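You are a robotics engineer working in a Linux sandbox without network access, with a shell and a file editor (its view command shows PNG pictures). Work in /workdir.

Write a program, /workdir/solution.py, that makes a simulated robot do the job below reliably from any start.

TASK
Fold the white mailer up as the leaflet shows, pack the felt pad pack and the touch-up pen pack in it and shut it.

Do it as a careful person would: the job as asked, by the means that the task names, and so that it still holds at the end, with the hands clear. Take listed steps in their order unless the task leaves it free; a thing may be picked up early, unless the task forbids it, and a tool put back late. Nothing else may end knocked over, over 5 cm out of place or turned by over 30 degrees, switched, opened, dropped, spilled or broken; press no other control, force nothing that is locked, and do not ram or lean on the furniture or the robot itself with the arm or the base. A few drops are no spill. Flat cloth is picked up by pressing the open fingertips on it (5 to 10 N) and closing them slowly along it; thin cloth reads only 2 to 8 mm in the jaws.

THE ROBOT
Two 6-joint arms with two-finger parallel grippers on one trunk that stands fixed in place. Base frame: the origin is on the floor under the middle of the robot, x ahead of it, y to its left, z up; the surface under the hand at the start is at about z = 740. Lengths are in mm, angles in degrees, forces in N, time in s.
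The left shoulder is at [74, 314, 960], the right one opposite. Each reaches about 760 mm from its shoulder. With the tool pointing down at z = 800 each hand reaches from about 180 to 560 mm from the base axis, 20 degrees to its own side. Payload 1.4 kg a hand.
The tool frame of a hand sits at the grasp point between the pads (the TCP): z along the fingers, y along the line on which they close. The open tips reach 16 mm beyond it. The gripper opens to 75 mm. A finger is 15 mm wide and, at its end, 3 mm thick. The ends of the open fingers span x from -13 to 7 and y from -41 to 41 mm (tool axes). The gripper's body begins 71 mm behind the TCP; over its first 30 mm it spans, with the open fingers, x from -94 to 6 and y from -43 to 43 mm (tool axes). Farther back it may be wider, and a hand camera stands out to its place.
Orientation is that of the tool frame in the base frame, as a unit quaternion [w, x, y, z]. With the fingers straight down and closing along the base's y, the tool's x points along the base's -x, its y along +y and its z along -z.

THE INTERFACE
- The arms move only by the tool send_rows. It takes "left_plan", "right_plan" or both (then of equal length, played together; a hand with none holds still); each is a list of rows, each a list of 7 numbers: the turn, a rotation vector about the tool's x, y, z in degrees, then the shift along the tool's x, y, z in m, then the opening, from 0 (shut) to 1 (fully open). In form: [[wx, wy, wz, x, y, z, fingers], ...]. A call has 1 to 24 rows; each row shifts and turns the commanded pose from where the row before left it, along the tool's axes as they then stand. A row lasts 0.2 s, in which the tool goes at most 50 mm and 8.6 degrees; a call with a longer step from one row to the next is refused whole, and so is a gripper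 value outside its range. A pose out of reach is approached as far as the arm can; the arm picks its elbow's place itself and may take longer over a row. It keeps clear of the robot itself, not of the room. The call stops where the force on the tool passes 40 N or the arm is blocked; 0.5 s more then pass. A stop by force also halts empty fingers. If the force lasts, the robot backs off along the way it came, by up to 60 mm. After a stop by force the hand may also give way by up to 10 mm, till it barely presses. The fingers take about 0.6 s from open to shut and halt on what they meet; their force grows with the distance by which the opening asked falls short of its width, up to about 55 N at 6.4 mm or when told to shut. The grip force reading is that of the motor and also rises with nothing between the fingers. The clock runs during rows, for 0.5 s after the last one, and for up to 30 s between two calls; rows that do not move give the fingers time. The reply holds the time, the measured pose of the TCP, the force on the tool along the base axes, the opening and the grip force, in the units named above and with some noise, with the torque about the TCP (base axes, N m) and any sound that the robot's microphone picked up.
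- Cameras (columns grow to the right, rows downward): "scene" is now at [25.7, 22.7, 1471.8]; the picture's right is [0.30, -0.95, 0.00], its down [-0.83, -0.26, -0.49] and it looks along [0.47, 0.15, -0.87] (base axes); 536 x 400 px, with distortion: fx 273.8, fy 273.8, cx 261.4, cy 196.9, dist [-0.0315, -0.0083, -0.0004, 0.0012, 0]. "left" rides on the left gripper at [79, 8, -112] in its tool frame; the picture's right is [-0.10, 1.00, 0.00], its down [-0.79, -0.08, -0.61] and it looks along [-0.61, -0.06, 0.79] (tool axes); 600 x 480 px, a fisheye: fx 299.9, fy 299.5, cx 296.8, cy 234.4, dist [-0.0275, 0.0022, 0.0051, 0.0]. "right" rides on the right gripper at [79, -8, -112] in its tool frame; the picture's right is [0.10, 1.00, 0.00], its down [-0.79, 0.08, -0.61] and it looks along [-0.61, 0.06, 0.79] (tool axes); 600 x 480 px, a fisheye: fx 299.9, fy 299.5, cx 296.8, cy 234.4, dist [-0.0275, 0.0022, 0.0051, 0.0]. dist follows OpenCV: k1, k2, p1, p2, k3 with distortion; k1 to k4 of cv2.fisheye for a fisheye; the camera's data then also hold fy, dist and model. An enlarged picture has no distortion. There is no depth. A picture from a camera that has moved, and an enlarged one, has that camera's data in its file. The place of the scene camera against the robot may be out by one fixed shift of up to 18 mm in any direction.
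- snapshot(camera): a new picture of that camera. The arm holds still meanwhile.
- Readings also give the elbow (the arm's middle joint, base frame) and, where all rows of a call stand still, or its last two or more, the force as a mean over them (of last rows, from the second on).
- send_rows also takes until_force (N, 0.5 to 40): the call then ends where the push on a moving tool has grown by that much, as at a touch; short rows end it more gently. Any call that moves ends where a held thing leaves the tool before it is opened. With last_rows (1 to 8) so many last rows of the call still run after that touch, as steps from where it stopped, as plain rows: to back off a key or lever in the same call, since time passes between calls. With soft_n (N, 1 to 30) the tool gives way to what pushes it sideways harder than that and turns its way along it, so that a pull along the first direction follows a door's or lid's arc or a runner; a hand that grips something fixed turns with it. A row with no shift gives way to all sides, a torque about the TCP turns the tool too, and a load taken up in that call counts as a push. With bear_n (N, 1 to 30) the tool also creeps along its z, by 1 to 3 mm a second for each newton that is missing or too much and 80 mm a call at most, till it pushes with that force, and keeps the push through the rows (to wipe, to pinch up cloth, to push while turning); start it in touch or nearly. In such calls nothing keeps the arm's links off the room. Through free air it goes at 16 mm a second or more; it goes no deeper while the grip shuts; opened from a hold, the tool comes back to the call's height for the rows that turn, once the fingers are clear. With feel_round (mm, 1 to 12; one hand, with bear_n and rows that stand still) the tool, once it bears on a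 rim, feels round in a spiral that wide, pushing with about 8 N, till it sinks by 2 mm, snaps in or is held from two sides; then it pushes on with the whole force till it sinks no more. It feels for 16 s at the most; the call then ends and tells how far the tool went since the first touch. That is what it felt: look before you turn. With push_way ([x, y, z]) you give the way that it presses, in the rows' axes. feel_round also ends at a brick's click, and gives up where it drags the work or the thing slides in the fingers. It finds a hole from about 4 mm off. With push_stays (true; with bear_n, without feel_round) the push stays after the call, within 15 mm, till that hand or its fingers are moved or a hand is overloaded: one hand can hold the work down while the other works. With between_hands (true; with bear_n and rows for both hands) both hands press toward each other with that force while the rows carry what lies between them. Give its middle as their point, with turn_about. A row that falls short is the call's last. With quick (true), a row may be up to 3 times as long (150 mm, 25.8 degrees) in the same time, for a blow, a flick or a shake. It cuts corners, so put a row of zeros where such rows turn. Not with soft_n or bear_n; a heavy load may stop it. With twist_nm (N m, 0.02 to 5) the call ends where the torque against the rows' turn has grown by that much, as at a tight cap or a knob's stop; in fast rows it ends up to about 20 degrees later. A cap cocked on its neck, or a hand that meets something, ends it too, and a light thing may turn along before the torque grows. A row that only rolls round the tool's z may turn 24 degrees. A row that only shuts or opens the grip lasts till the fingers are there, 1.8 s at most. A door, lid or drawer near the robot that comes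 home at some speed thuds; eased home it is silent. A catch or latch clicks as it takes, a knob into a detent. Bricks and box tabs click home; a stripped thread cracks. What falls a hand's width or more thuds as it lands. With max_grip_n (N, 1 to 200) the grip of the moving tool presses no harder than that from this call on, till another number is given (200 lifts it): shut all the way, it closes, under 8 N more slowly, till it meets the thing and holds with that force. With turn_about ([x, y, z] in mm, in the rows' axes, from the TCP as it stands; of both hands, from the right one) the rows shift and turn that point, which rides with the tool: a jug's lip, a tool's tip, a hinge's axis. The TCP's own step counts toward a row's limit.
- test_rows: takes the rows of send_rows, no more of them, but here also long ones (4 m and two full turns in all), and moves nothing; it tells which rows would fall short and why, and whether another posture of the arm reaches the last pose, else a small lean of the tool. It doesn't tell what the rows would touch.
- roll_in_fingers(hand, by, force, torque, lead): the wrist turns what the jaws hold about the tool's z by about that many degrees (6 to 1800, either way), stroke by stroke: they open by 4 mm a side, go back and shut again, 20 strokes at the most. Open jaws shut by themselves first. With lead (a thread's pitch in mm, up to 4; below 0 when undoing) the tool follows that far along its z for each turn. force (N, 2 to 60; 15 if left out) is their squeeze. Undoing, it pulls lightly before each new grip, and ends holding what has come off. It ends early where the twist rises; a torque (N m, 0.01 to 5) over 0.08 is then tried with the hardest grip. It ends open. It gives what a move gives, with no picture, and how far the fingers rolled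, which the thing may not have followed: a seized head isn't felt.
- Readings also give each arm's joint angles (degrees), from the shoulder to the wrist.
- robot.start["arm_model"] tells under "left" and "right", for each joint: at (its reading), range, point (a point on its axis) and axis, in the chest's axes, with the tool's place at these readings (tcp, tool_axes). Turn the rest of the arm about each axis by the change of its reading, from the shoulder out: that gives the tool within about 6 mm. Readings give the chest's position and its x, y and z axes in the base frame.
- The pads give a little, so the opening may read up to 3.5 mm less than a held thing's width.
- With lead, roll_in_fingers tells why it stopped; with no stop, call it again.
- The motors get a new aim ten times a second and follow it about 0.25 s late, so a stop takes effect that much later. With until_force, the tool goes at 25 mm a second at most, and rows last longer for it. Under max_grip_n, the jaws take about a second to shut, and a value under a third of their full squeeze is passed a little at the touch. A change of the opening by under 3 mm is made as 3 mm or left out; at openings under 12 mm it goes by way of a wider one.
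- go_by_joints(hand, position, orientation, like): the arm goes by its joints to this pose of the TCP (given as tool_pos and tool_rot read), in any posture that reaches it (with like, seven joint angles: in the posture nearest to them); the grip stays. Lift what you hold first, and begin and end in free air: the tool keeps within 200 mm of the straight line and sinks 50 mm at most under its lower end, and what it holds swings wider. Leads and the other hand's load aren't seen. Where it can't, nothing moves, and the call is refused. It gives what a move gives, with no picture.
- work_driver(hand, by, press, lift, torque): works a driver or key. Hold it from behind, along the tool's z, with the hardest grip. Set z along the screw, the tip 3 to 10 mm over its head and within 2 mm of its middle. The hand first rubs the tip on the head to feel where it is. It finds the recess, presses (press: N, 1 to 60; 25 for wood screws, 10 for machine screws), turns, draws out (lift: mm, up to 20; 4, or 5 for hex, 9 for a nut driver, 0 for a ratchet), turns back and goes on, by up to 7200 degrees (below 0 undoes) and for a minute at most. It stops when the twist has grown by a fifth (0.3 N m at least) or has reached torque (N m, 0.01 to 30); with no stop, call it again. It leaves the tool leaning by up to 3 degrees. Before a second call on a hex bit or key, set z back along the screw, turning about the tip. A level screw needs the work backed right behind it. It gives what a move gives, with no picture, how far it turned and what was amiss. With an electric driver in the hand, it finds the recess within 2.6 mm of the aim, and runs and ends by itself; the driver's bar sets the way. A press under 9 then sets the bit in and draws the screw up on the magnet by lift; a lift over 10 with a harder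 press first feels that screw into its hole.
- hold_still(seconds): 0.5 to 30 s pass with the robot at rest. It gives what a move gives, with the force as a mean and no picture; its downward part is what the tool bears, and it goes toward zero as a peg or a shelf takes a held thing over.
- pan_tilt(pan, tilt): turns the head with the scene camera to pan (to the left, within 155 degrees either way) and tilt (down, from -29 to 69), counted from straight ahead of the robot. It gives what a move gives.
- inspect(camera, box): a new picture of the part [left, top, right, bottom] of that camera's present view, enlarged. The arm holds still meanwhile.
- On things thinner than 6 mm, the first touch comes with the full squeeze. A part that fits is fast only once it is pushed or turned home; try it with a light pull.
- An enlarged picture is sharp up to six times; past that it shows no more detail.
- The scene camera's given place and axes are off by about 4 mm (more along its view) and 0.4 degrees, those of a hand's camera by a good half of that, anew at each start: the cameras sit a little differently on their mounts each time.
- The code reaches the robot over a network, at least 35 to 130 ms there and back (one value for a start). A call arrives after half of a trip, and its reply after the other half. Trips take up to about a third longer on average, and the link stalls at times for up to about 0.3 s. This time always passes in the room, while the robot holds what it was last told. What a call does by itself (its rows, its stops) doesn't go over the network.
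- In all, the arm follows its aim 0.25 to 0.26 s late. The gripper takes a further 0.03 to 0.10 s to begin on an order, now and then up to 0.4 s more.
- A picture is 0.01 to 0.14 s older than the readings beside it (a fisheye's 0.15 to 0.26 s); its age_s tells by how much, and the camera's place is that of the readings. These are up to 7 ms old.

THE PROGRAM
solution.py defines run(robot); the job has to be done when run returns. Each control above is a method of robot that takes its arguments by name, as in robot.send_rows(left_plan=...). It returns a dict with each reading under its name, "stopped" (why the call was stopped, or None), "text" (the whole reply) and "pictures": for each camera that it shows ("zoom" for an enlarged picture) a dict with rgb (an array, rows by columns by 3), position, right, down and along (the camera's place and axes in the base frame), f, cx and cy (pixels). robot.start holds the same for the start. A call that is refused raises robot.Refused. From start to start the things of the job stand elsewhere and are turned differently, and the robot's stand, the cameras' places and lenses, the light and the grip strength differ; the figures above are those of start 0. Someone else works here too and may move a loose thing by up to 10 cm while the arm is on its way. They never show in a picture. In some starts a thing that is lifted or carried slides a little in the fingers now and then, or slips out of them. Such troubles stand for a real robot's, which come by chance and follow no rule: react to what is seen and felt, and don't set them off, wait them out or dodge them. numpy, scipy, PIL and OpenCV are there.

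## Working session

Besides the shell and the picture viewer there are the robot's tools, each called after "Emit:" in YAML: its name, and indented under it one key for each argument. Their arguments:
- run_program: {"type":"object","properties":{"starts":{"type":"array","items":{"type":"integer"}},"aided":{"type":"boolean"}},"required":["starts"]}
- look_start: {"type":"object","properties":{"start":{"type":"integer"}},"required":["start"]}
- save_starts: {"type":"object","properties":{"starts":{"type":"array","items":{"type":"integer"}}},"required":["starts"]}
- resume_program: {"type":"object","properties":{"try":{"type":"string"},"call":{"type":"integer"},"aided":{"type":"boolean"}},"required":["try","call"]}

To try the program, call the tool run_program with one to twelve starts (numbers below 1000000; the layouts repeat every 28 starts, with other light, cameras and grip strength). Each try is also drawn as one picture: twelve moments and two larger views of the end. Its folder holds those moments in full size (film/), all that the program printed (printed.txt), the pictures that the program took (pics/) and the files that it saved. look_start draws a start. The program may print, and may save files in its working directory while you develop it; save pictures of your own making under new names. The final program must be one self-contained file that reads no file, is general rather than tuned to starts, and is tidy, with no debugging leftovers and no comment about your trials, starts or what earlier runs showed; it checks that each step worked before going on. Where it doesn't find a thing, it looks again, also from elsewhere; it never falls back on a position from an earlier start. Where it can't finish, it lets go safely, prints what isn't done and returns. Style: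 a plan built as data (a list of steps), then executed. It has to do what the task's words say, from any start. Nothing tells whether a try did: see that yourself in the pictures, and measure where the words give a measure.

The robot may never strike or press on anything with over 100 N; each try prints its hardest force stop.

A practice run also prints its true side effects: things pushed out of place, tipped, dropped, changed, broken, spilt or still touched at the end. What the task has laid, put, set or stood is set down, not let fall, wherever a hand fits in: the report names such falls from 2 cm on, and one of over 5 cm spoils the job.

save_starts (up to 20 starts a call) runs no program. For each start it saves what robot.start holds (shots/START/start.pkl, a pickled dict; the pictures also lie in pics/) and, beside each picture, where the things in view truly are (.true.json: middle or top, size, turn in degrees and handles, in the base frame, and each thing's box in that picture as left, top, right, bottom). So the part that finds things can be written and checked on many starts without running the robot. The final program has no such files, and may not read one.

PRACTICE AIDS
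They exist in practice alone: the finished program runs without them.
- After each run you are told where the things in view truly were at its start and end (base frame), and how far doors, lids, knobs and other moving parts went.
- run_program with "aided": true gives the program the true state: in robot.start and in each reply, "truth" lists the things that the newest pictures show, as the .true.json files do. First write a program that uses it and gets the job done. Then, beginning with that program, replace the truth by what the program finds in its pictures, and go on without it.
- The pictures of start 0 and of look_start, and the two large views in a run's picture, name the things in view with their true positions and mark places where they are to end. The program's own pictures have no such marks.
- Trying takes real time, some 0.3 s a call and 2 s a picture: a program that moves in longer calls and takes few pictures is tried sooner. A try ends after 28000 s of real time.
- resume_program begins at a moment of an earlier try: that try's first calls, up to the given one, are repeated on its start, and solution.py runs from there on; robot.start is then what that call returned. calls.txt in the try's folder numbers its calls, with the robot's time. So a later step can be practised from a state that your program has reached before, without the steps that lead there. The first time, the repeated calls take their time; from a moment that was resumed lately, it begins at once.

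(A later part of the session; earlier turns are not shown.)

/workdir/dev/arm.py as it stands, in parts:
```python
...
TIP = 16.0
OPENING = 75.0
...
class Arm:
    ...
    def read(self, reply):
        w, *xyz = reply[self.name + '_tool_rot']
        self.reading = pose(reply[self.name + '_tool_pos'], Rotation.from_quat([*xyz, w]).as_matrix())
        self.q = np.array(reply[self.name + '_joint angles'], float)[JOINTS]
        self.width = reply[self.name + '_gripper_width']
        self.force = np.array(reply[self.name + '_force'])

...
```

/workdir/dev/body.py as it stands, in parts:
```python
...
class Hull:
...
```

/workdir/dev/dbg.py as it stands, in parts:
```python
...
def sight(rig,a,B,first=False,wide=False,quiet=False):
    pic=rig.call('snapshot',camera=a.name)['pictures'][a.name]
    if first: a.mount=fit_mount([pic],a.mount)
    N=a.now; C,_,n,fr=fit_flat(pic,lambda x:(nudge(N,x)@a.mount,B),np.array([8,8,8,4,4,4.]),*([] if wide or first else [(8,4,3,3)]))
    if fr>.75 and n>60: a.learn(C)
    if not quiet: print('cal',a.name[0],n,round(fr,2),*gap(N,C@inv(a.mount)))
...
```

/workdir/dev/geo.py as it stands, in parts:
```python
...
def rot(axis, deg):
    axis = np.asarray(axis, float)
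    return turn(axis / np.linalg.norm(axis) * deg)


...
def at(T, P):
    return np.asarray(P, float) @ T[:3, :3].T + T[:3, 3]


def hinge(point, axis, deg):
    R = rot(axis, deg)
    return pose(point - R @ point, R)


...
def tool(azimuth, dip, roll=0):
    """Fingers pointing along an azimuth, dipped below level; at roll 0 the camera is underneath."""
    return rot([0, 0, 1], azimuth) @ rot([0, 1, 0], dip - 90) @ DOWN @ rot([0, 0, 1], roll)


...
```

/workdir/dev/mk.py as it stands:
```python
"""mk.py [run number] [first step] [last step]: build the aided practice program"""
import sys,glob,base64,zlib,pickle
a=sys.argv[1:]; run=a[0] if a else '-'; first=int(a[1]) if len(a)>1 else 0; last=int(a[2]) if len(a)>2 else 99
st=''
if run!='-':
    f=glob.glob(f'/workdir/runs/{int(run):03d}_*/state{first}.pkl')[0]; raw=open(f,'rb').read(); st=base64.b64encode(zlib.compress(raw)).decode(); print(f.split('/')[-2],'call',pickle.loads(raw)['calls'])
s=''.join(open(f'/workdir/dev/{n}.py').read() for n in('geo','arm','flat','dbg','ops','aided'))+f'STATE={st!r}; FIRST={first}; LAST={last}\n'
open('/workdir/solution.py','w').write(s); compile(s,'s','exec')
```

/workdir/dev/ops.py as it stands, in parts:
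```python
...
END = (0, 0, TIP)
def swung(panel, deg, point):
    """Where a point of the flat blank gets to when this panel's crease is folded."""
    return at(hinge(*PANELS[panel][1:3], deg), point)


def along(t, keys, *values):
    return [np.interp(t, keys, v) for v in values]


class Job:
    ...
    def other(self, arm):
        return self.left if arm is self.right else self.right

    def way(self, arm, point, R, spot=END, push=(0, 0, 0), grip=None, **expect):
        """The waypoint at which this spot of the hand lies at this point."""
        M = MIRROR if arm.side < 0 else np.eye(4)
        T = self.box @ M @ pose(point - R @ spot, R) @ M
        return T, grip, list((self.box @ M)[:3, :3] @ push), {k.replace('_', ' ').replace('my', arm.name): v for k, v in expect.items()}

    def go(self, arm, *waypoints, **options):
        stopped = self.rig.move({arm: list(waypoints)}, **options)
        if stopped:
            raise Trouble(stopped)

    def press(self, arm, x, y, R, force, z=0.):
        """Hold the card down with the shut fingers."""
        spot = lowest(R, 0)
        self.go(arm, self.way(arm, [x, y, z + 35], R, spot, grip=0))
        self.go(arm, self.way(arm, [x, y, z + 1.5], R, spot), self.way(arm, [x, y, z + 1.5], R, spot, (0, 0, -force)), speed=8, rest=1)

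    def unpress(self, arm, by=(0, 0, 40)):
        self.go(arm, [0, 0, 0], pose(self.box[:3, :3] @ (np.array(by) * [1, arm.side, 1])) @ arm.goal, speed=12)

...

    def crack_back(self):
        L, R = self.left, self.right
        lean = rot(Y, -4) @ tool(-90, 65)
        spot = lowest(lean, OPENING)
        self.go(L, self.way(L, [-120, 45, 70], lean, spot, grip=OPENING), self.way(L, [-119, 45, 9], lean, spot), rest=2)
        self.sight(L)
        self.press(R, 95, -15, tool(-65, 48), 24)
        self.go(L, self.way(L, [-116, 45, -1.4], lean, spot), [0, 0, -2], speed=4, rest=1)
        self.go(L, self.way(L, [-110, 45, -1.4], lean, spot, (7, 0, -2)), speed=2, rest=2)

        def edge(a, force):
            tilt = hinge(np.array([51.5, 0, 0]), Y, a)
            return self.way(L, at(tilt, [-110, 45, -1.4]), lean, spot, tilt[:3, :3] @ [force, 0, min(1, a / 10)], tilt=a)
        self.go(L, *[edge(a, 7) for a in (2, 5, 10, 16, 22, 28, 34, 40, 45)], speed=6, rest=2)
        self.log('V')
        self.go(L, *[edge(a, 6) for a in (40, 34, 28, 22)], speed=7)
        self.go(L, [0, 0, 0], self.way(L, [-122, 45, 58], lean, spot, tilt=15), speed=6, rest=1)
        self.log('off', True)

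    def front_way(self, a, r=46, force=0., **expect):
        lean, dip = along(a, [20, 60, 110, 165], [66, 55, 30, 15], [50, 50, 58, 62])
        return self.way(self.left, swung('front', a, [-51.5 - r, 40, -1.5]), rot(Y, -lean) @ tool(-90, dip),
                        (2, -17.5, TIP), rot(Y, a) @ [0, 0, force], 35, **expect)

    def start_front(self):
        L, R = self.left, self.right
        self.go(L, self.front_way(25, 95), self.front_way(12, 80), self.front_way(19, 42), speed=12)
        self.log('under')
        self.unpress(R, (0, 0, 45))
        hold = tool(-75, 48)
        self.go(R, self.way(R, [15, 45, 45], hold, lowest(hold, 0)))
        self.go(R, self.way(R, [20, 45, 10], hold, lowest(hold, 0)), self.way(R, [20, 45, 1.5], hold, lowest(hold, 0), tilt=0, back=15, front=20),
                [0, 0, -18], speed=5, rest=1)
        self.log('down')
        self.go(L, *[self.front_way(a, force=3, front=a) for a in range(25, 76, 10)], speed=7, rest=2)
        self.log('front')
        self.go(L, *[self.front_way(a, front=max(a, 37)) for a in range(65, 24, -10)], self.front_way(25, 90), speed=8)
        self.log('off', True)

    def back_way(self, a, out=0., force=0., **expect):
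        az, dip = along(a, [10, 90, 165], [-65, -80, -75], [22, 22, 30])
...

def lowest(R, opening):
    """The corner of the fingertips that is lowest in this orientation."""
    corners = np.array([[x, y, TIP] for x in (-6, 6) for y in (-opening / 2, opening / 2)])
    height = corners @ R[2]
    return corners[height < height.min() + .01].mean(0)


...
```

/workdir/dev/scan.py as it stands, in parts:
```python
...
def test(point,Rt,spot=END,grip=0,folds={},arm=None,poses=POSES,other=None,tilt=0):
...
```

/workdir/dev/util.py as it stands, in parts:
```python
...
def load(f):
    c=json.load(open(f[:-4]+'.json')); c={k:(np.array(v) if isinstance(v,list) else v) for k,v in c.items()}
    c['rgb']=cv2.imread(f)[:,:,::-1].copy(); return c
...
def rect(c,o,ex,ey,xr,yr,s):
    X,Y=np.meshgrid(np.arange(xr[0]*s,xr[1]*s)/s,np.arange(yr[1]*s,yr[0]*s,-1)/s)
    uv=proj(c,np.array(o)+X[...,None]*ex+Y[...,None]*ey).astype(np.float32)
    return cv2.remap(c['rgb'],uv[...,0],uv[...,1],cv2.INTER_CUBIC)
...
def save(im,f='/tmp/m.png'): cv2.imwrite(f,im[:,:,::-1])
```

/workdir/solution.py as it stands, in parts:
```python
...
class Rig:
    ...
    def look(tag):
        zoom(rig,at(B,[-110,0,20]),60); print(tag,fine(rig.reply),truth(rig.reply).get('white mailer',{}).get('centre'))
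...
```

View /workdir/start0/pics/000_scene.png

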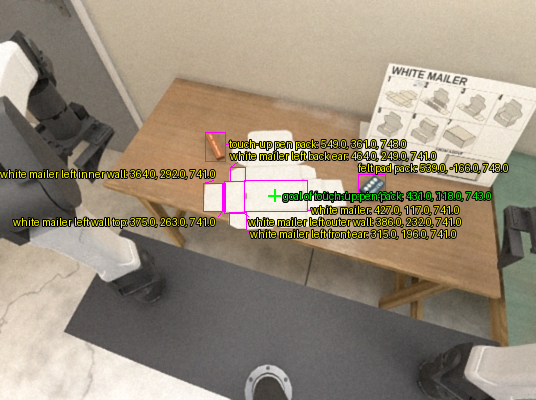

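```bash
cd /workdir/dev; cat > /tmp/a.py <<'E'
import json,glob
for s in range(14):
    d=json.load(open(f'/workdir/shots/{s}/pics/000_scene.true.json'))
    if s==0: print([ (t['name'],list(t.keys())) for t in (d if isinstance(d,list) else d.get('things',d))][:4])
    th={t['name']:t for t in (d if isinstance(d,list) else d.get('things',d))}
    o=f'{s:2d} '
    for k,t in th.items():
        if k.startswith('white mailer ') or k.startswith('goal'): continue
        c=t.get('centre') or t.get('top'); o+=f"{k[:9]} ({c[0]:.0f},{c[1]:.0f}) {t.get('yaw',0):.0f} | "
    print(o)
E
python3 /tmp/a.py
cat > /tmp/b.py <<'E'
exec(open('scan.py').read())
for cx,cy in((440,60),(480,60)):
  for arm in (L,R):
    print(cx,cy,arm.name,'az:',list(range(-120,1,15)))
    for dip in(15,25,35,45):
        row=[]
        for az in range(-120,1,15):
            best=(-1,'')
            for roll in(-90,-45,0,45,90):
                r=test([-97,50,20],tool(az,dip,roll),poses=[(cx,cy)],arm=arm,tilt=19,folds={'back':19})
                ch=min([v for k,v in r[2].items() if k[1] in('chest','table')]+[99])
                if r[0]>best[0] and ch>3: best=(r[0],f'{r[1]}r{roll}')
            row.append(f'{best[0]:3.0f} {best[1]:7s}')
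        print(' ',dip,' '.join(row))
E
time python3 /tmp/b.py 2>&1 || (cp /tmp/b.py b_.py; time python3 b_.py; rm b_.py)
```

```text
[('white mailer', ['name', 'centre', 'size', 'yaw', 'tilt', 'foot_top_z', 'box']), ('felt pad pack', ['name', 'centre', 'size', 'yaw', 'tilt', 'foot_top_z', 'box']), ('white mailer inside', ['name', 'top', 'size', 'yaw']), ('touch-up pen pack', ['name', 'centre', 'size', 'yaw', 'tilt', 'foot_top_z', 'box'])]
 0 white mai (427,117) -70 | felt pad  (539,-166) 150 | touch-up  (549,361) 42 | 
 1 white mai (542,71) 142 | felt pad  (510,-299) 133 | touch-up  (498,348) 124 | 
 2 white mai (473,109) 153 | felt pad  (327,-202) 114 | touch-up  (601,351) -141 | 
 3 white mai (491,-15) -90 | felt pad  (324,-464) 105 | touch-up  (476,286) -143 | 
 4 white mai (335,17) 24 | felt pad  (380,-391) 9 | touch-up  (485,346) 169 | 
 5 white mai (447,50) 22 | felt pad  (486,-395) 175 | touch-up  (675,276) 46 | mailer le (674,-411) -91 | 
 6 white mai (450,-18) -83 | felt pad  (523,-311) -80 | touch-up  (541,303) -81 | 
 7 white mai (498,96) 123 | felt pad  (422,-271) -177 | touch-up  (623,360) -136 | 
 8 white mai (368,-78) -70 | felt pad  (332,-386) -94 | touch-up  (351,264) 157 | 
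 9 white mai (406,30) 34 | felt pad  (514,-190) -66 | touch-up  (343,349) 40 | 
10 white mai (428,120) 158 | felt pad  (365,-318) -48 | touch-up  (378,398) 151 | 
11 white mai (454,28) -64 | felt pad  (450,-252) -102 | touch-up  (579,401) 61 | 
12 white mai (414,41) -110 | felt pad  (382,-352) -107 | touch-up  (535,360) 144 | 
13 white mai (454,77) -79 | felt pad  (354,-207) 121 | touch-up  (402,353) -169 | 
Traceback (most recent call last):
  File "/tmp/b.py", line 1, in <module>
    exec(open('scan.py').read())
    ~~~~^^^^^^^^^^^^^^^^^^^^^^^^
  File "<string>", line 1, in <module>
ModuleNotFoundError: No module named 'body'
440 60 left az: [-120, -105, -90, -75, -60, -45, -30, -15, 0]
  15  -1          -1          -1          -1          -1          -1          -1          -1          -1        
  25  15 J4r-90   24 J5r-90   23 J5r-90   29 J5r-90   13 J4r-90   -1          -1          -1          -1        
  35  31 J4r-45   33 J5r-90   35 J5r0     37 J3r-90   24 J3r-90   15 J3r-45   13 J3r0     19 J3r45    30 J3r90  
  45  40 J4r-45   43 J5r-90   45 J5r-45   40 J3r-90   30 J3r-45   23 J3r-45   22 J3r0     26 J3r45    34 J3r45  
440 60 right az: [-120, -105, -90, -75, -60, -45, -30, -15, 0]
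  15  -1          -1          -1          -1          -1          -1          -1          -1          -1        
  25  23 J5r-90   24 J5r-90   34 J3r45    26 J4r-90    8 J4r-90   -1          -1          -1          30 J5r45  
  35  33 J5r-90   36 J5r0     45 J5r0     43 J3r-45   35 J3r-45   32 J3r0     37 J3r45    46 J3r45    41 J5r0   
  45  43 J5r-45   46 J5r0     54 J3r0     50 J3r-45   43 J3r-45   41 J3r0     45 J3r45    53 J3r45    51 J5r0   
480 60 left az: [-120, -105, -90, -75, -60, -45, -30, -15, 0]
  15  -1          -1          -1          -1          -1          -1          -1          -1          -1        
  25   3 J4r-90   25 J5r-90   23 J5r-90   29 J5r-90   24 J4r-90   -1          -1           8 J4r45    27 J4r45  
  35  21 J4r-45   34 J5r-90   35 J5r0     40 J5r-45   34 J3r-90   25 J3r-45   21 J3r0     25 J3r45    34 J3r90  
  45  31 J4r-45   43 J5r-90   45 J5r0     50 J5r-45   40 J3r-45   32 J3r-45   30 J3r0     33 J3r45    40 J3r45  
480 60 right az: [-120, -105, -90, -75, -60, -45, -30, -15, 0]
  15  -1          -1          -1          -1          -1          -1          -1          -1          -1        
  25  24 J5r-90   24 J5r-90   35 J6r45    35 J4r-90   17 J4r-90   13 J4r45    20 J4r45    35 J4r45    34 J5r45  
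  35  33 J5r-45   35 J5r0     43 J5r0     52 J5r-45   43 J3r-45   39 J3r0     42 J3r45    51 J3r45    44 J5r0   
  45  39 J4r-45   45 J5r0     52 J5r0     59 J5r-45   51 J3r-45   49 J3r0     51 J3r45    58 J3r45    53 J5r0   
real	0m0.193s
user	0m0.224s
sys	0m0.026s

real	0m12.327s
user	0m12.383s
sys	0m0.068s
```

```bash
cd /workdir/dev; cat >> scan.py <<'E'
LEAF=body.Hull(np.array([(x,y,z) for y in(0,-420) for x,z in((0,0),(134,265),(193,0))],float))
POSES=[(430,75),(450,20)]
def grid(tag,point,arm,folds,azs,dips,rolls,ignore=(),**kw):
    """table: for each dip (rows) and az (columns) the best roll and its smallest clearance"""
    print(tag,'az',list(azs))
    for dip in dips:
        row=[]
        for az in azs:
            cells=[]
            for roll in rolls:
                jm,j,d=test(point,tool(az,dip,roll),arm=arm,folds=folds,**kw)
                d={k:v for k,v in d.items() if not(k[0][:3]=='tip' and k[1] in ignore)}
                k=min(d,key=d.get) if d else('','-'); c=min(d.get(k,25),25)
                cells.append((min(c,jm) if jm>0 else -99,f"r{roll}:{j+'='+str(round(jm)) if jm<c else k[0][:3]+'/'+''.join(w[0] for w in k[1].split())+'='+str(round(c))}"))
            row.append(f'{max(cells)[1]:17s}' if max(cells)[0]>-99 else ' '*17)
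        print(f' {dip:2d}',' '.join(row))
E
cat > t.py <<'E'
exec(open('scan.py').read())
grid('under V',[-90,65,9],R,{'back':17},range(-90,-14,15),(22,28,34,40),(-90,-70,70,90),tilt=17)
for a in(30,60,90,125,158):
    grid(f'front {a}',swung('front',a,[-51.5-44,65,-7]),R,{'back':17,'front':a},range(-90,-14,15),(28,40,52),(-90,-45,0,45,90),ignore=('front',),other=([10,20,2],tool(-80,48,-90)))
E
time python3 t.py
```

```text
under V az [-90, -75, -60, -45, -30, -15]
 22 r-70:fin/rfe=-11  r-70:fin/rfe=-12                                                        r70:j4/c=-19     
 28 r-90:bod/ri=-11   r70:fin/rfe=-9    r-70:fin/rfe=-11                    r70:j4/c=-18      r70:j4/c=-17     
 34 r-70:fin/rfe=-11  r70:fin/rfe=-10   r90:fin/rfe=-1    r70:j4/c=-8       r-90:fin/rfe=-1   r-70:j4/c=-4     
 40 r-70:fin/rfe=-10  r70:fin/rfe=-10   r90:fin/f=-4      r70:fin/f=-1      r70:fin/f=3       r70:fin/f=3      
front 30 az [-90, -75, -60, -45, -30, -15]
 28 r-45:tip/rfe=-5   r45:tip/rfe=-3    r45:fin/rfe=3     r-45:tip/rfe=-4   r0:cam/t=-8       r0:cam/t=-8      
 40 r-45:fin/rfe=4    r0:fin/rfe=3      r45:fin/rfe=6     r45:fin/f=8       r0:fin/f=11       r0:fin/f=15      
 52 r-45:fin/rfe=8    r0:fin/f=8        r45:fin/f=8       r45:fin/f=10      r90:fin/f=12      r90:fin/f=15     
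front 60 az [-90, -75, -60, -45, -30, -15]
 28 r45:tip/rfe=-3    r45:tip/rfe=-4    r45:fin/rfe=5     r0:fin/f=9        r-45:J4=8         r0:j4/c=9        
 40 r0:fin/rfe=3      r45:fin/rfe=4     r90:fin/rfe=7     r90:fin/f=10      r45:fin/f=14      r45:fin/f=18     
 52 r0:fin/rfe=7      r45:fin/f=7       r45:fin/f=9       r90:fin/f=11      r90:fin/f=14      r-45:fin/f=18    
front 90 az [-90, -75, -60, -45, -30, -15]
 28 r45:fin/rfe=1     r45:fin/rfe=5     r0:fin/f=10       r45:j4/c=14       r0:fin/f=20       r0:cam/t=20      
 40 r45:fin/rfe=5     r45:fin/rfe=8     r45:fin/rfe=11    r90:fin/f=16      r90:fin/f=21      r90:fin/f=24     
 52 r0:fin/f=8        r45:fin/f=10      r45:fin/f=12      r90:fin/f=16      r90:fin/f=18      r90:fin/f=21     
front 125 az [-90, -75, -60, -45, -30, -15]
 28 r45:fin/rfe=7     r45:fin/rfe=11    r0:fin/rfe=15     r-45:fin/rfe=21   r45:J4=21         r45:j4/c=22      
 40 r45:fin/f=11      r45:fin/f=14      r0:fin/rfe=18     r0:fin/rfe=22     r90:/-=25         r90:/-=25        
 52 r-45:fin/f=12     r45:fin/f=16      r0:fin/f=20       r0:fin/rfe=23     r90:/-=25         r90:/-=25        
front 158 az [-90, -75, -60, -45, -30, -15]
 28 r45:fin/rfe=10    r-45:car/rfe=12   r45:fin/rfe=14    r-90:fin/rfe=15   r45:fin/f=17      r90:fin/f=20     
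 40 r-45:fin/rfe=15   r-45:fin/rfe=17   r-45:fin/rfe=20   r-45:fin/f=21     r90:fin/rfe=23    r90:fin/rfe=25   
 52 r-45:fin/rfe=20   r-45:fin/rfe=22   r-45:fin/rfe=24   r-45:/-=25        r90:/-=25         r90:/-=25        
real	0m28.070s
user	0m28.012s
sys	0m0.076s
```

```bash
cd /workdir/dev; python3 - <<'E'
s=open('ops.py').read()
i=s.index("    def crack_back(self):"); j=s.index("def lowest(")
new='''    def crack_back(self):
        L, R = self.left, self.right
        lean = rot(Y, -4) @ tool(-90, 65)
        spot = lowest(lean, OPENING)
        self.go(L, self.way(L, [-120, 45, 70], lean, spot, grip=OPENING), self.way(L, [-119, 45, 9], lean, spot), rest=2)
        self.sight(L)
        self.press(R, 95, -15, tool(-65, 52), 24)
        self.go(L, self.way(L, [-116, 45, -1.4], lean, spot), [0, 0, -2], speed=4, rest=1)
        self.go(L, self.way(L, [-110, 45, -1.4], lean, spot, (7, 0, -2)), speed=2, rest=2)

        def edge(a, force):
            tilt = hinge(np.array([51.5, 0, 0]), Y, a)
            return self.way(L, at(tilt, [-110, 45, -1.4]), lean, spot, tilt[:3, :3] @ [force, 0, min(1, a / 10)], tilt=a)
        self.go(L, *[edge(a, 7) for a in (2, 5, 10, 16, 22, 28, 34, 40, 45)], speed=6, rest=2)
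        self.log('V')
        self.go(L, *[edge(a, 6) for a in (40, 34, 28, 22)], speed=7)
        self.go(L, [0, 0, 0], self.way(L, [-120, 45, 56], lean, spot, tilt=17), speed=6, rest=1)
        self.log('off', True)

    def front_way(self, a, r=None, force=0., **expect):
        lean, reach = along(a, [20, 60, 110, 160], [30, 28, 20, 14], [36, 42, 46, 46])
        return self.way(self.left, swung('front', a, [-51.5 - (r or reach), 45, -1.5]), rot(Y, -lean) @ tool(-90, 68),
                        (2, -22, TIP), rot(Y, a) @ [0, 0, force], 44, **expect)

    def fold_front(self):
        L, R = self.left, self.right
        self.go(L, self.front_way(14, 62), self.front_way(20), speed=10)
        self.log('under')
        self.unpress(R, (0, 0, 45))
        hold = tool(-80, 50)
        spot = lowest(hold, 0)
        self.go(R, self.way(R, [20, 30, 45], hold, spot), self.way(R, [22, 30, 12], hold, spot))
        self.go(R, self.way(R, [20, 30, 1.5], hold, spot, (0, 0, -12), tilt=0, back=17, front=36), [0, 0, -24], speed=3, rest=2)
        self.log('down', True)
        self.go(L, *[self.front_way(a, force=3, front=max(a, 30 + a * .45)) for a in range(30, 91, 10)], speed=7, rest=1)
        self.log('front')
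        self.go(L, *[self.front_way(a, force=2, front=a) for a in (*range(100, 151, 10), 158)], speed=7, rest=3)
        self.log('front', True)
        self.go(L, *[self.front_way(a, front=max(a, 85)) for a in range(150, 69, -10)], self.front_way(70, 85), speed=8)
        self.unpress(R, (0, 0, 25))
        self.log('off', True)

    def back_way(self, a, out=0., force=0., r=117, **expect):
        az, dip = along(a, [10, 90, 165], [-65, -80, -75], [24, 24, 35])
        return self.way(self.left, swung('back', a, [51.5 + r, 108 + out, -9]), tool(az, dip, 90), END, rot(Y, -a) @ [0, 0, force], 0, **expect)

    def fold_back(self):
        L, R = self.left, self.right
        self.press(R, -8, 40, tool(-85, 50), 18)
        self.go(L, self.way(L, [-90, 170, 120], tool(-60, 45, 0)), self.way(L, [100, 190, 80], tool(-65, 28, 90), grip=0), self.back_way(11, 55), self.back_way(11))
        self.log('under')
        self.go(L, *[self.back_way(a, force=1, back=a) for a in range(20, 81, 10)], speed=12, rest=1)
        self.log('back', True)
        self.go(L, *[self.back_way(a, back=max(a, 40)) for a in range(70, 29, -10)], speed=14)
        self.unpress(R, (0, 0, 25))
        self.press(R, 0, 142, tool(-80, 45), 22)
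        self.log('again')
        self.go(L, *[self.back_way(a, force=1, back=min(a, 151)) for a in range(40, 151, 10)], speed=12, rest=2)
        self.log('back', True)
        self.go(L, *[self.back_way(a, back=max(a, 82)) for a in range(140, 69, -10)], self.back_way(68, 70), speed=12, rest=2)
        self.look()

    def ear_way(self, arm, end, a, r=37., z=16., force=0., **expect):
        """end: -1 for the front ear, 1 for the back ear"""
        point = np.array([end * 51.5, 89.5, z]) + rot(Z, end * a) @ [end * 7, r, 0]
        az = np.interp(a, [0, 160], [-80, -65] if end > 0 else [-65, -95])
        ear = {'my_back_ear' if end > 0 else 'my_front_ear': expect.pop('ear', max(a, 0))}
        return self.way(arm, point, tool(az, 48), END, rot(Z, end * a) @ [-end * force, 0, 0], 0, **ear, **expect)

    def fold_ears(self, arm):
        holder = self.other(arm)
        if arm is self.right:
            self.unpress(arm)
            self.press(holder, 0, 125, tool(-70, 50), 14)
        for end in (1, -1):
            self.go(arm, self.way(arm, [end * 75, 175, 75], tool(-75, 48), grip=0), self.ear_way(arm, end, -20, 70), self.ear_way(arm, end, -20))
            self.go(arm, *[self.ear_way(arm, end, a, force=1) for a in range(0, 161, 20)], speed=8, rest=3)
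            self.log('ear', True)
            self.go(arm, *[self.ear_way(arm, end, a, ear=max(a, 85)) for a in range(140, 59, -20)], self.ear_way(arm, end, 60, 70, 60, ear=85), speed=10, rest=1)
            self.log('off')
        self.look()


'''
s=s[:i]+new+s[j:]
s=s[:s.index("PLAN =")]+"PLAN = [('crack_back',), ('fold_front',), ('fold_back',), ('fold_ears', 'left'), ('fold_ears', 'right')]\n"
open('ops.py','w').write(s)
E
time python3 dry.py 0 4 440 50 0
```

```text
0 crack_back [] row 29
   line 65 rows 83-108: Lcarriage+/Rj4(-8):4@106 Lcarriage+/Rbracket(-8):5@106 
   line 67 rows 109-120: Lcarriage+/Rj4(-8):4@109 
1 fold_front [] row 127
   line 78 rows 128-135: Ltip+/front:-3@132 
   line 84 rows 152-160: Lfinger-/front:-1@153 
   line 86 rows 161-173: Lcarriage+/Rbody(-8):4@172 Lfinger-/front:5@161 
   line 88 rows 174-189: Lfinger+/Rcarriage+(-8):-13@186 Lcarriage+/Rbody(-8):-13@185 Lcarriage+/Rcarriage-(-8):-9@186 Lfinger+/Rfinger+(-8):-9@186 Lfinger+/Rfinger-(-8):-5@186 
   line 90 rows 190-212: Lcarriage+/Rbody(-8):-13@190 Lfinger+/Rcarriage+(-8):-10@190 Lfinger+/Rfinger+(-8):-5@190 Lfinger+/Rlug(-8):-3@190 Lcarriage+/Rcarriage-(-8):-2@190 
2 fold_back [] row 220
TROUBLE the left arm does not reach [487. 247. 840.] (joints [  -8.   24.  128.   -7.   37. -117.]) [101, 36]
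rows 232
real	0m3.019s
user	0m3.054s
sys	0m0.075s
```

```bash
cd /workdir/dev; sed -i 's/tool(az, dip, 90), END, rot(Y, -a)/tool(az, dip, -90), END, rot(Y, -a)/; s/tool(-65, 28, 90), grip=0/tool(-70, 28, -90), grip=0/; s/(r or reach), 45, -1.5/(r or reach), 62, -1.5/; s/\[20, 30, 45\]/[20, 50, 45]/; s/\[22, 30, 12\]/[22, 50, 12]/; s/\[20, 30, 1.5\]/[20, 50, 1.5]/; s/hold = tool(-80, 50)/hold = tool(-85, 47)/' ops.py; time python3 dry.py 0 4 440 50 0
```

```text
0 crack_back [] row 29
   line 65 rows 83-108: Lcarriage+/Rj4(-8):4@106 Lcarriage+/Rbracket(-8):5@106 
   line 67 rows 109-120: Lcarriage+/Rj4(-8):4@109 
1 fold_front [] row 127
   line 78 rows 128-135: Lfinger-/front:2@135 Lfinger-/left front ear:6@135 
   line 84 rows 152-160: Lfinger-/front:-1@153 
   line 86 rows 161-173: Lfinger-/front:5@161 
   line 88 rows 174-189: Rfinger+/front:6@185 Rcarriage+/right front ear:6@181 
   line 90 rows 190-212: Rfinger+/front:6@190 Rcarriage+/right front ear:6@194 
2 fold_back [] row 220
   line 101 rows 233-263: Ltip-/left wing:-5@263 
   line 103 rows 264-278: Ltip-/left wing:-7@264 Rm5/tuck:6@277 
   line 105 rows 279-288: Ltip-/left wing:-7@283 
   line 109 rows 313-338: Ltip-/left wing:-7@317 Rcarriage+/right wing:-7@329 
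   line 111 rows 339-362: Rcarriage+/right wing:-7@345 Ltip-/left wing:-3@350 
3 fold_ears ['left'] row 362
   line 127 rows 363-384: Lcarriage-/left wing:-9@383 Lfinger-/left back ear:6@384 
   line 128 rows 385-405: Lcarriage+/left wing:-10@386 Ltip-/left back ear:-7@385 Lbody/lid:-4@402 Lbody/tuck:-0@402 
   line 130 rows 406-422: Lbody/lid:-1@406 Lbody/left wing:2@406 Lbody/tuck:3@406 
   line 128 rows 434-454: Ltip+/left front ear:-4@435 
   line 130 rows 455-471: Lfinger-/left front ear:4@455 
4 fold_ears ['right'] row 471
   line 127 rows 492-502: Rcarriage+/right wing:-9@501 Rfinger+/right back ear:6@502 
   line 128 rows 503-523: Rcarriage-/right wing:-10@504 Rtip+/right back ear:-7@503 Rbody/lid:-3@520 Rbody/tuck:-0@520 
   line 130 rows 524-540: Rbody/lid:-1@524 Rbody/right wing:2@524 Rbody/tuck:3@524 
   line 128 rows 552-572: Rtip-/right front ear:-4@553 
   line 130 rows 573-589: Rfinger+/right front ear:4@573 
rows 589
real	0m7.881s
user	0m8.015s
sys	0m0.052s
```

```bash
cd /workdir/dev; cat > t.py <<'E'
exec(open('scan.py').read())
for a in(-15,45,100,160):
    p=np.array([51.5, 89.5, 16]) + rot(Z, a) @ [7, 37, 0]
    grid(f'ear {a}',p,L,{'back':85,'front':85,'left front ear':85,'left back ear':max(a,0)},range(-105,-44,15),(27,34,41),(-90,-60,30,45,60,75),ignore=('left back ear',))
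grid('holder',[0,142,2],R,{'back':151,'front':85},range(-105,-44,15),(27,34,41,48),(-90,-60,-30,0,30,45,60,75),ignore=('right outer',))
grid('holder',[0,142,2],R,{'back':130,'front':85},range(-105,-44,15),(27,34,41,48),(-90,-60,-30,0,30,45,60,75),ignore=('right outer',))
E
time python3 t.py
```

```text
ear -15 az [-105, -90, -75, -60, -45]
 27                   r-60:fin/lbe=12   r-60:fin/lbe=9    r60:fin/lbe=8     r45:fin/lbe=7    
 34                   r-90:fin/lbe=10   r-90:fin/lbe=8    r30:fin/lbe=6     r60:fin/lbe=6    
 41                   r-90:fin/lbe=9    r-90:fin/lbe=7    r-60:fin/lbe=5    r-90:fin/lbe=5   
ear 45 az [-105, -90, -75, -60, -45]
 27                   r-90:bod/li=12    r-90:bod/li=11    r45:cam/t=13      r45:cam/t=13     
 34                   r-90:fin/lbe=16   r-90:fin/lbe=14   r30:fin/lbe=14    r-90:fin/lbe=13  
 41 r-90:J4=3         r-90:fin/lbe=13   r30:fin/lbe=13    r30:fin/lbe=12    r30:fin/lbe=11   
ear 100 az [-105, -90, -75, -60, -45]
 27 r-60:bod/lw=-5    r-90:bod/li=11    r-90:bod/li=11    r-60:bod/li=12    r-60:fin/lfe=8   
 34 r-90:bod/lw=-3    r-90:bod/lw=4     r-90:fin/lfe=13   r-90:fin/lfe=10   r-60:fin/lfe=5   
 41 r-90:bod/lw=-10   r30:J6=4          r30:fin/lfe=8     r-90:fin/lfe=9    r-90:fin/lfe=5   
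ear 160 az [-105, -90, -75, -60, -45]
 27                   r30:bod/lw=-4     r30:cam/li=-1     r-90:bod/lw=7     r-60:fin/lfe=-4  
 34 r-90:fin/b=-10    r30:bod/lw=-9     r30:bod/lw=5      r-90:bod/lw=-2    r-60:car/lw=-4   
 41 r-60:fin/l=-12    r30:bod/lw=-10    r45:bod/lw=3      r30:fin/lfe=1     r30:car/lfe=-3   
holder az [-105, -90, -75, -60, -45]
 27 r-90:fin/ri=3     r-90:fin/ri=3     r60:J6=5          r60:fin/ri=6      r-90:fin/ri=3    
 34 r-60:fin/ri=9     r-60:fin/ri=9     r-60:fin/ri=9     r-60:fin/ri=9     r-60:fin/ri=9    
 41 r0:fin/ri=13      r0:fin/ri=15      r0:fin/ri=13      r0:fin/ri=13      r0:fin/rt=14     
 48 r0:fin/ri=16      r0:fin/ri=17      r0:fin/ri=16      r0:fin/ri=16      r-90:fin/ri=15   
holder az [-105, -90, -75, -60, -45]
 27 r-90:fin/ri=3     r-90:fin/ri=3     r60:J6=5          r60:fin/ri=6      r-90:fin/ri=3    
 34 r-60:fin/ri=9     r-60:fin/ri=9     r-60:fin/ri=9     r-60:fin/ri=9     r-60:fin/ri=9    
 41 r0:car/rw=13      r-30:fin/ri=11    r-60:fin/ri=12    r-60:fin/ri=12    r-30:fin/ri=12   
 48 r-90:fin/rbe=14   r-60:fin/ri=14    r-60:fin/ri=15    r-60:fin/ri=15    r-90:fin/ri=15   
real	0m28.486s
user	0m28.507s
sys	0m0.059s
```

```bash
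cd /workdir/dev; python3 - <<'E'
s=open('ops.py').read()
s=s.replace("self.press(R, 0, 142, tool(-80, 45), 22)","self.press(R, -5, 142, tool(-80, 38, -55), 22)")
s=s.replace("""        az = np.interp(a, [0, 160], [-80, -65] if end > 0 else [-65, -95])
""","""        R = tool(np.interp(a, [0, 160], [-82, -68]), 34, 42) if end > 0 else tool(np.interp(a, [0, 160], [-65, -95]), 48)
""").replace("point, tool(az, 48), END, rot(Z, end * a)","point, R, END, rot(Z, end * a)").replace("for end in (1, -1):","for end in (-1, 1):")
s=s.replace("self.way(arm, [end * 75, 175, 75], tool(-75, 48), grip=0)","self.way(arm, [end * 75, 185, 75], tool(-75, 45, 20), grip=0)")
open('ops.py','w').write(s)
E
time python3 dry.py 2 4 440 50 0
```

```text
2 fold_back [] row 220
   line 101 rows 233-263: Ltip-/left wing:-5@263 
   line 103 rows 264-278: Ltip-/left wing:-7@264 Rm5/tuck:6@277 
   line 105 rows 279-288: Ltip-/left wing:-7@283 
   line 109 rows 317-342: Ltip-/left wing:-7@321 
   line 111 rows 343-366: Ltip-/left wing:-3@354 
3 fold_ears ['left'] row 366
   line 128 rows 393-413: Ltip+/left front ear:-4@394 
   line 130 rows 414-430: Lfinger-/left front ear:4@414 
TROUBLE the left arm does not reach [520. 216. 766.] (joints [  -4.   49.   94.   28.   34. -117.]) [127, 36]
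rows 430
real	0m3.585s
user	0m3.691s
sys	0m0.055s
```

```bash
cd /workdir/dev; sed -i 's/\[-82, -68\]), 34, 42)/[-66, -70]), 35, 36)/' ops.py; python3 dry.py 3 4 440 50 0;  python3 dry.py 0 4 450 -18 7
```

```text
3 fold_ears ['left'] row 366
   line 128 rows 393-413: Ltip+/left front ear:-4@394 
   line 130 rows 414-430: Lfinger-/left front ear:4@414 
   line 127 rows 431-441: Ltip-/left back ear:-7@441 
   line 128 rows 442-462: Ltip+/left back ear:-6@442 Lfinger-/left front ear:-6@456 
   line 130 rows 463-479: Lfinger-/left front ear:-6@465 
4 fold_ears ['right'] row 479
   line 128 rows 525-545: Rtip-/right front ear:-4@526 
   line 130 rows 546-562: Rfinger+/right front ear:4@546 
   line 127 rows 563-573: Rtip+/right back ear:-6@573 
   line 128 rows 574-594: Rtip-/right back ear:-7@574 Rfinger+/right front ear:-6@588 
   line 130 rows 595-611: Rfinger+/right front ear:-6@597 
rows 611
0 crack_back [] row 28
   line 65 rows 82-107: Lfinger+/Rfore(-8):0@105 Lfinger+/Rj4(-8):4@102 
   line 67 rows 108-119: Lfinger+/Rj4(-8):4@110 
1 fold_front [] row 126
   line 78 rows 127-134: Lfinger-/front:2@134 Lfinger-/left front ear:6@134 
   line 84 rows 151-159: Lfinger-/front:-1@152 
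   line 86 rows 160-172: Lfinger-/front:5@160 
   line 88 rows 173-188: Rfinger+/front:6@184 Rcarriage+/right front ear:6@180 
   line 90 rows 189-211: Rfinger+/front:6@189 Rcarriage+/right front ear:6@193 
2 fold_back [] row 219
   line 101 rows 232-262: Ltip-/left wing:-5@262 
   line 103 rows 263-277: Ltip-/left wing:-7@263 Rm5/tuck:2@276 
   line 105 rows 278-287: Ltip-/left wing:-7@282 
   line 107 rows 305-315: Rm5/leaflet:3@309 
   line 109 rows 316-341: Ltip-/left wing:-7@320 Rm5/leaflet:3@316 
   line 111 rows 342-365: Ltip+/left wing:-3@353 Rm5/leaflet:3@342 
3 fold_ears ['left'] row 365
   line 127 rows 366-391: Rm5/leaflet:3@366 
   line 128 rows 392-412: Ltip+/left front ear:-4@393 Rm5/leaflet:3@392 
   line 130 rows 413-429: Rm5/leaflet:3@413 Lfinger-/left front ear:4@413 
   line 127 rows 430-440: Ltip-/left back ear:-6@440 Rm5/leaflet:3@430 
   line 128 rows 441-461: Ltip+/left back ear:-7@441 Lfinger-/left front ear:-6@455 Rm5/leaflet:3@441 
   line 130 rows 462-478: Lfinger-/left front ear:-6@464 Rm5/leaflet:3@462 
4 fold_ears ['right'] row 478
   line 124 rows 479-487: Rm5/leaflet:3@479 
   line 128 rows 524-544: Rtip-/right front ear:-4@525 
   line 130 rows 545-561: Rfinger+/right front ear:4@545 
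   line 127 rows 562-572: Rcam/leaflet:-16@570 Rtip+/right back ear:-7@572 
   line 128 rows 573-593: Rtip-/right back ear:-6@573 Rfinger+/right front ear:-6@587 Rcam/leaflet:2@573 
   line 130 rows 594-610: Rfinger+/right front ear:-6@596 
rows 610
```

```bash
cd /workdir/dev; sed -i 's/for end in (-1, 1):/for end in (1, -1):/' ops.py; python3 dry.py 3 3 440 50 0; python3 mk.py - 0 3; python3 - <<'E'
import sys; sys.path.insert(0,'/workdir/dev')
from util import *
c=load('/workdir/shots/6/pics/000_scene.png')
im=rect(c,[0,0,740],np.array([0,-1.,0]),np.array([1.,0,0]),(-500,600),(150,850),.8)
save(grid(im,(-500,600),(150,850),.8,50))
E
```

```text
3 fold_ears ['left'] row 366
   line 127 rows 367-391: Ltip-/left back ear:-7@391 
   line 128 rows 392-412: Ltip+/left back ear:-6@392 
   line 128 rows 442-462: Ltip+/left front ear:-4@443 
   line 130 rows 463-479: Lfinger-/left front ear:4@463 
rows 479
```

View /tmp/m.png

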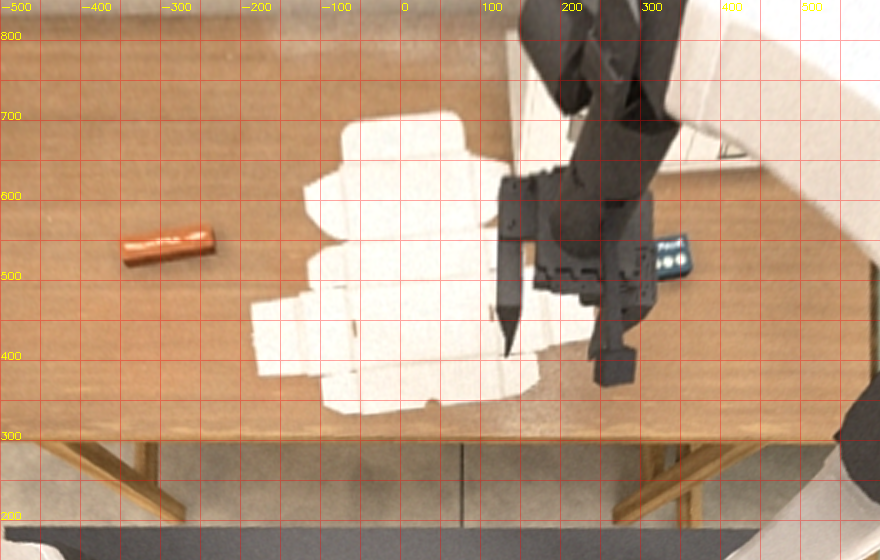

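Emit:
run_program:
  starts: [6]
  aided: true

```text
start 6: the program ran to its end; ended at 39 s after 27 calls; force stops 0; side effects: ck box front is still touched; ck box back is still touched; picture: runs/032_start6/film.png
truly, at the start (base frame, mm): white mailer middle [450.0, -18.0, 741.0], turned -83.0 degrees; felt pad pack middle [523.0, -311.0, 748.0], turned -80.0 degrees; white mailer inside top [454.0, -18.0, 743.0], turned -83.0 degrees; touch-up pen pack middle [541.0, 303.0, 748.0], turned -81.0 degrees; white mailer right front ear middle [385.0, -139.0, 741.0], turned to -0.0 degrees (shut 90.0, open 0.0); white mailer front wall middle [370.0, -28.0, 741.0], turned to 0.0 degrees (shut 90.0, open 0.0); white mailer right outer wall middle [464.0, -140.0, 741.0], turned to -0.0 degrees (shut 90.0, open 0.0); white mailer right wall top middle [468.0, -172.0, 741.0], turned to -0.0 degrees (shut 90.0, open 0.0); white mailer right inner wall middle [472.0, -203.0, 741.0], turned to -0.0 degrees (shut 90.0, open 0.0); white mailer left front ear middle [359.0, 84.0, 741.0], turned to -0.0 degrees (shut 90.0, open 0.0); white mailer right back ear middle [542.0, -121.0, 741.0], turned to 0.0 degrees (shut 90.0, open 0.0); white mailer back wall middle [530.0, -9.0, 741.0], turned to -0.0 degrees (shut 90.0, open 0.0); white mailer left outer wall middle [436.0, 103.0, 741.0], turned to -0.0 degrees (shut 90.0, open 0.0); white mailer left wall top middle [432.0, 135.0, 741.0], turned to -0.0 degrees (shut 90.0, open 0.0); white mailer left back ear middle [516.0, 102.0, 741.0], turned to 0.0 degrees (shut 90.0, open 0.0); white mailer right lid wing middle [621.0, -102.0, 741.0], turned to 0.0 degrees (shut 90.0, open 0.0)
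truly, at the end (base frame, mm): white mailer middle [455.0, -18.0, 763.0], turned -83.0 degrees; felt pad pack middle [523.0, -311.0, 748.0], turned -80.0 degrees; white mailer inside top [459.0, -17.0, 763.0], turned -83.0 degrees; touch-up pen pack middle [541.0, 303.0, 748.0], turned -81.0 degrees; white mailer back wall middle [530.0, -9.0, 742.0], turned to 24.1 degrees (shut 90.0, open 0.0); white mailer front wall middle [384.0, -26.0, 799.0], turned to 5.8 degrees (shut 90.0, open 0.0); white mailer lid middle [609.0, 0.0, 741.0], turned to 0.4 degrees (shut 90.0, open 0.0); white mailer left front ear middle [372.0, 86.0, 798.0], turned to -0.0 degrees (shut 90.0, open 0.0); white mailer left back ear middle [516.0, 102.0, 742.0], turned to 0.1 degrees (shut 90.0, open 0.0); white mailer right back ear middle [542.0, -121.0, 742.0], turned to 0.0 degrees (shut 90.0, open 0.0); white mailer left outer wall middle [441.0, 104.0, 764.0], turned to 0.6 degrees (shut 90.0, open 0.0); white mailer left lid wing middle [597.0, 103.0, 742.0], turned to 0.1 degrees (shut 90.0, open 0.0); white mailer right lid wing middle [621.0, -102.0, 742.0], turned to 0.1 degrees (shut 90.0, open 0.0); white mailer left wall top middle [437.0, 136.0, 764.0], turned to -0.0 degrees (shut 90.0, open 0.0); white mailer tuck flap middle [683.0, 9.0, 742.0], turned to -0.0 degrees (shut 90.0, open 0.0); white mailer right outer wall middle [469.0, -140.0, 763.0], turned to 0.6 degrees (shut 90.0, open 0.0)
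truly, parts that move: white mailer right front ear turns from 90 (shut) to 0 (open) degrees: -0 at the start, -0 to -0 on the way, -0 at the end; white mailer front wall turns from 90 (shut) to 0 (open) degrees: 0 at the start, 0 to 5.8 on the way, 5.8 at the end; white mailer right outer wall turns from 90 (shut) to 0 (open) degrees: -0 at the start, -0 to 0.6 on the way, 0.6 at the end; white mailer right wall top turns from 90 (shut) to 0 (open) degrees: -0 at the start, -0 to -0 on the way, -0 at the end; white mailer right inner wall turns from 90 (shut) to 0 (open) degrees: -0 at the start, -0 to -0 on the way, -0 at the end; white mailer left front ear turns from 90 (shut) to 0 (open) degrees: -0 at the start, -0 to -0 on the way, -0 at the end; white mailer right back ear turns from 90 (shut) to 0 (open) degrees: 0 at the start, 0 to 0 on the way, 0 at the end; white mailer back wall turns from 90 (shut) to 0 (open) degrees: -0 at the start, -0 to 24.1 on the way, 24.1 at the end
== 0 crack_back [] call 19
stopped: row 16 (row 16: the arm would meet the other arm; short by 5.0 mm and 0.0 degrees)
TROUBLE row 16 (row 16: the arm would meet the other arm; short by 5.0 mm and 0.0 degrees)
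  27 end: back=24 front=6 @455,-18,763 y7 t24 | l[-52.  42.  76.]F[-5. -0. -0.] r[88. 15. -4.]F[-2. -3. 25.]
```

```bash
cd /workdir/dev; ls ../runs/032_start6 ../runs/032_start6/film; python3 dry.py 0 0 450 -18 7 p:100,107 l:30
```

```text
../runs/032_start6:
calls.txt
film
film.png
pics
printed.txt
solution.py
state0.pkl

../runs/032_start6/film:
00_0s.png
01_3s.png
02_3s.png
03_9s.png
04_15s.png
05_15s.png
06_21s.png
07_21s.png
08_29s.png
09_35s.png
10_35s.png
11_39s.png
0 crack_back [] row 28
   line 58 rows 61-71: Rfinger+/back:20@65 Rfinger+/lid:24@65 Rfinger+/floor:28@65 
   line 59 rows 72-76: Lfinger-/front:23@74 Lfinger+/floor:25@74 Lfinger-/left front ear:29@74 
   line 60 rows 77-81: Lfinger-/front:22@79 Lfinger+/floor:25@79 Lfinger-/left front ear:29@79 
   line 65 rows 82-107: Lfinger+/Rfore(-8):0@105 Lfinger+/Rj4(-8):4@102 Rcam/right outer:10@105 Rcam/floor:14@105 Rcam/right top:18@105 
   line 67 rows 108-119: Lfinger+/Rj4(-8):4@110 Rcam/right outer:11@108 Rcam/floor:14@108 Rcam/right top:19@108 Rfinger+/back:20@108 
   line 68 rows 120-126: Rfinger+/back:20@120 Lfinger-/front:23@120 Rfinger+/lid:24@120 Rcam/floor:25@120 Rcam/right outer:26@120 
rows 126
```

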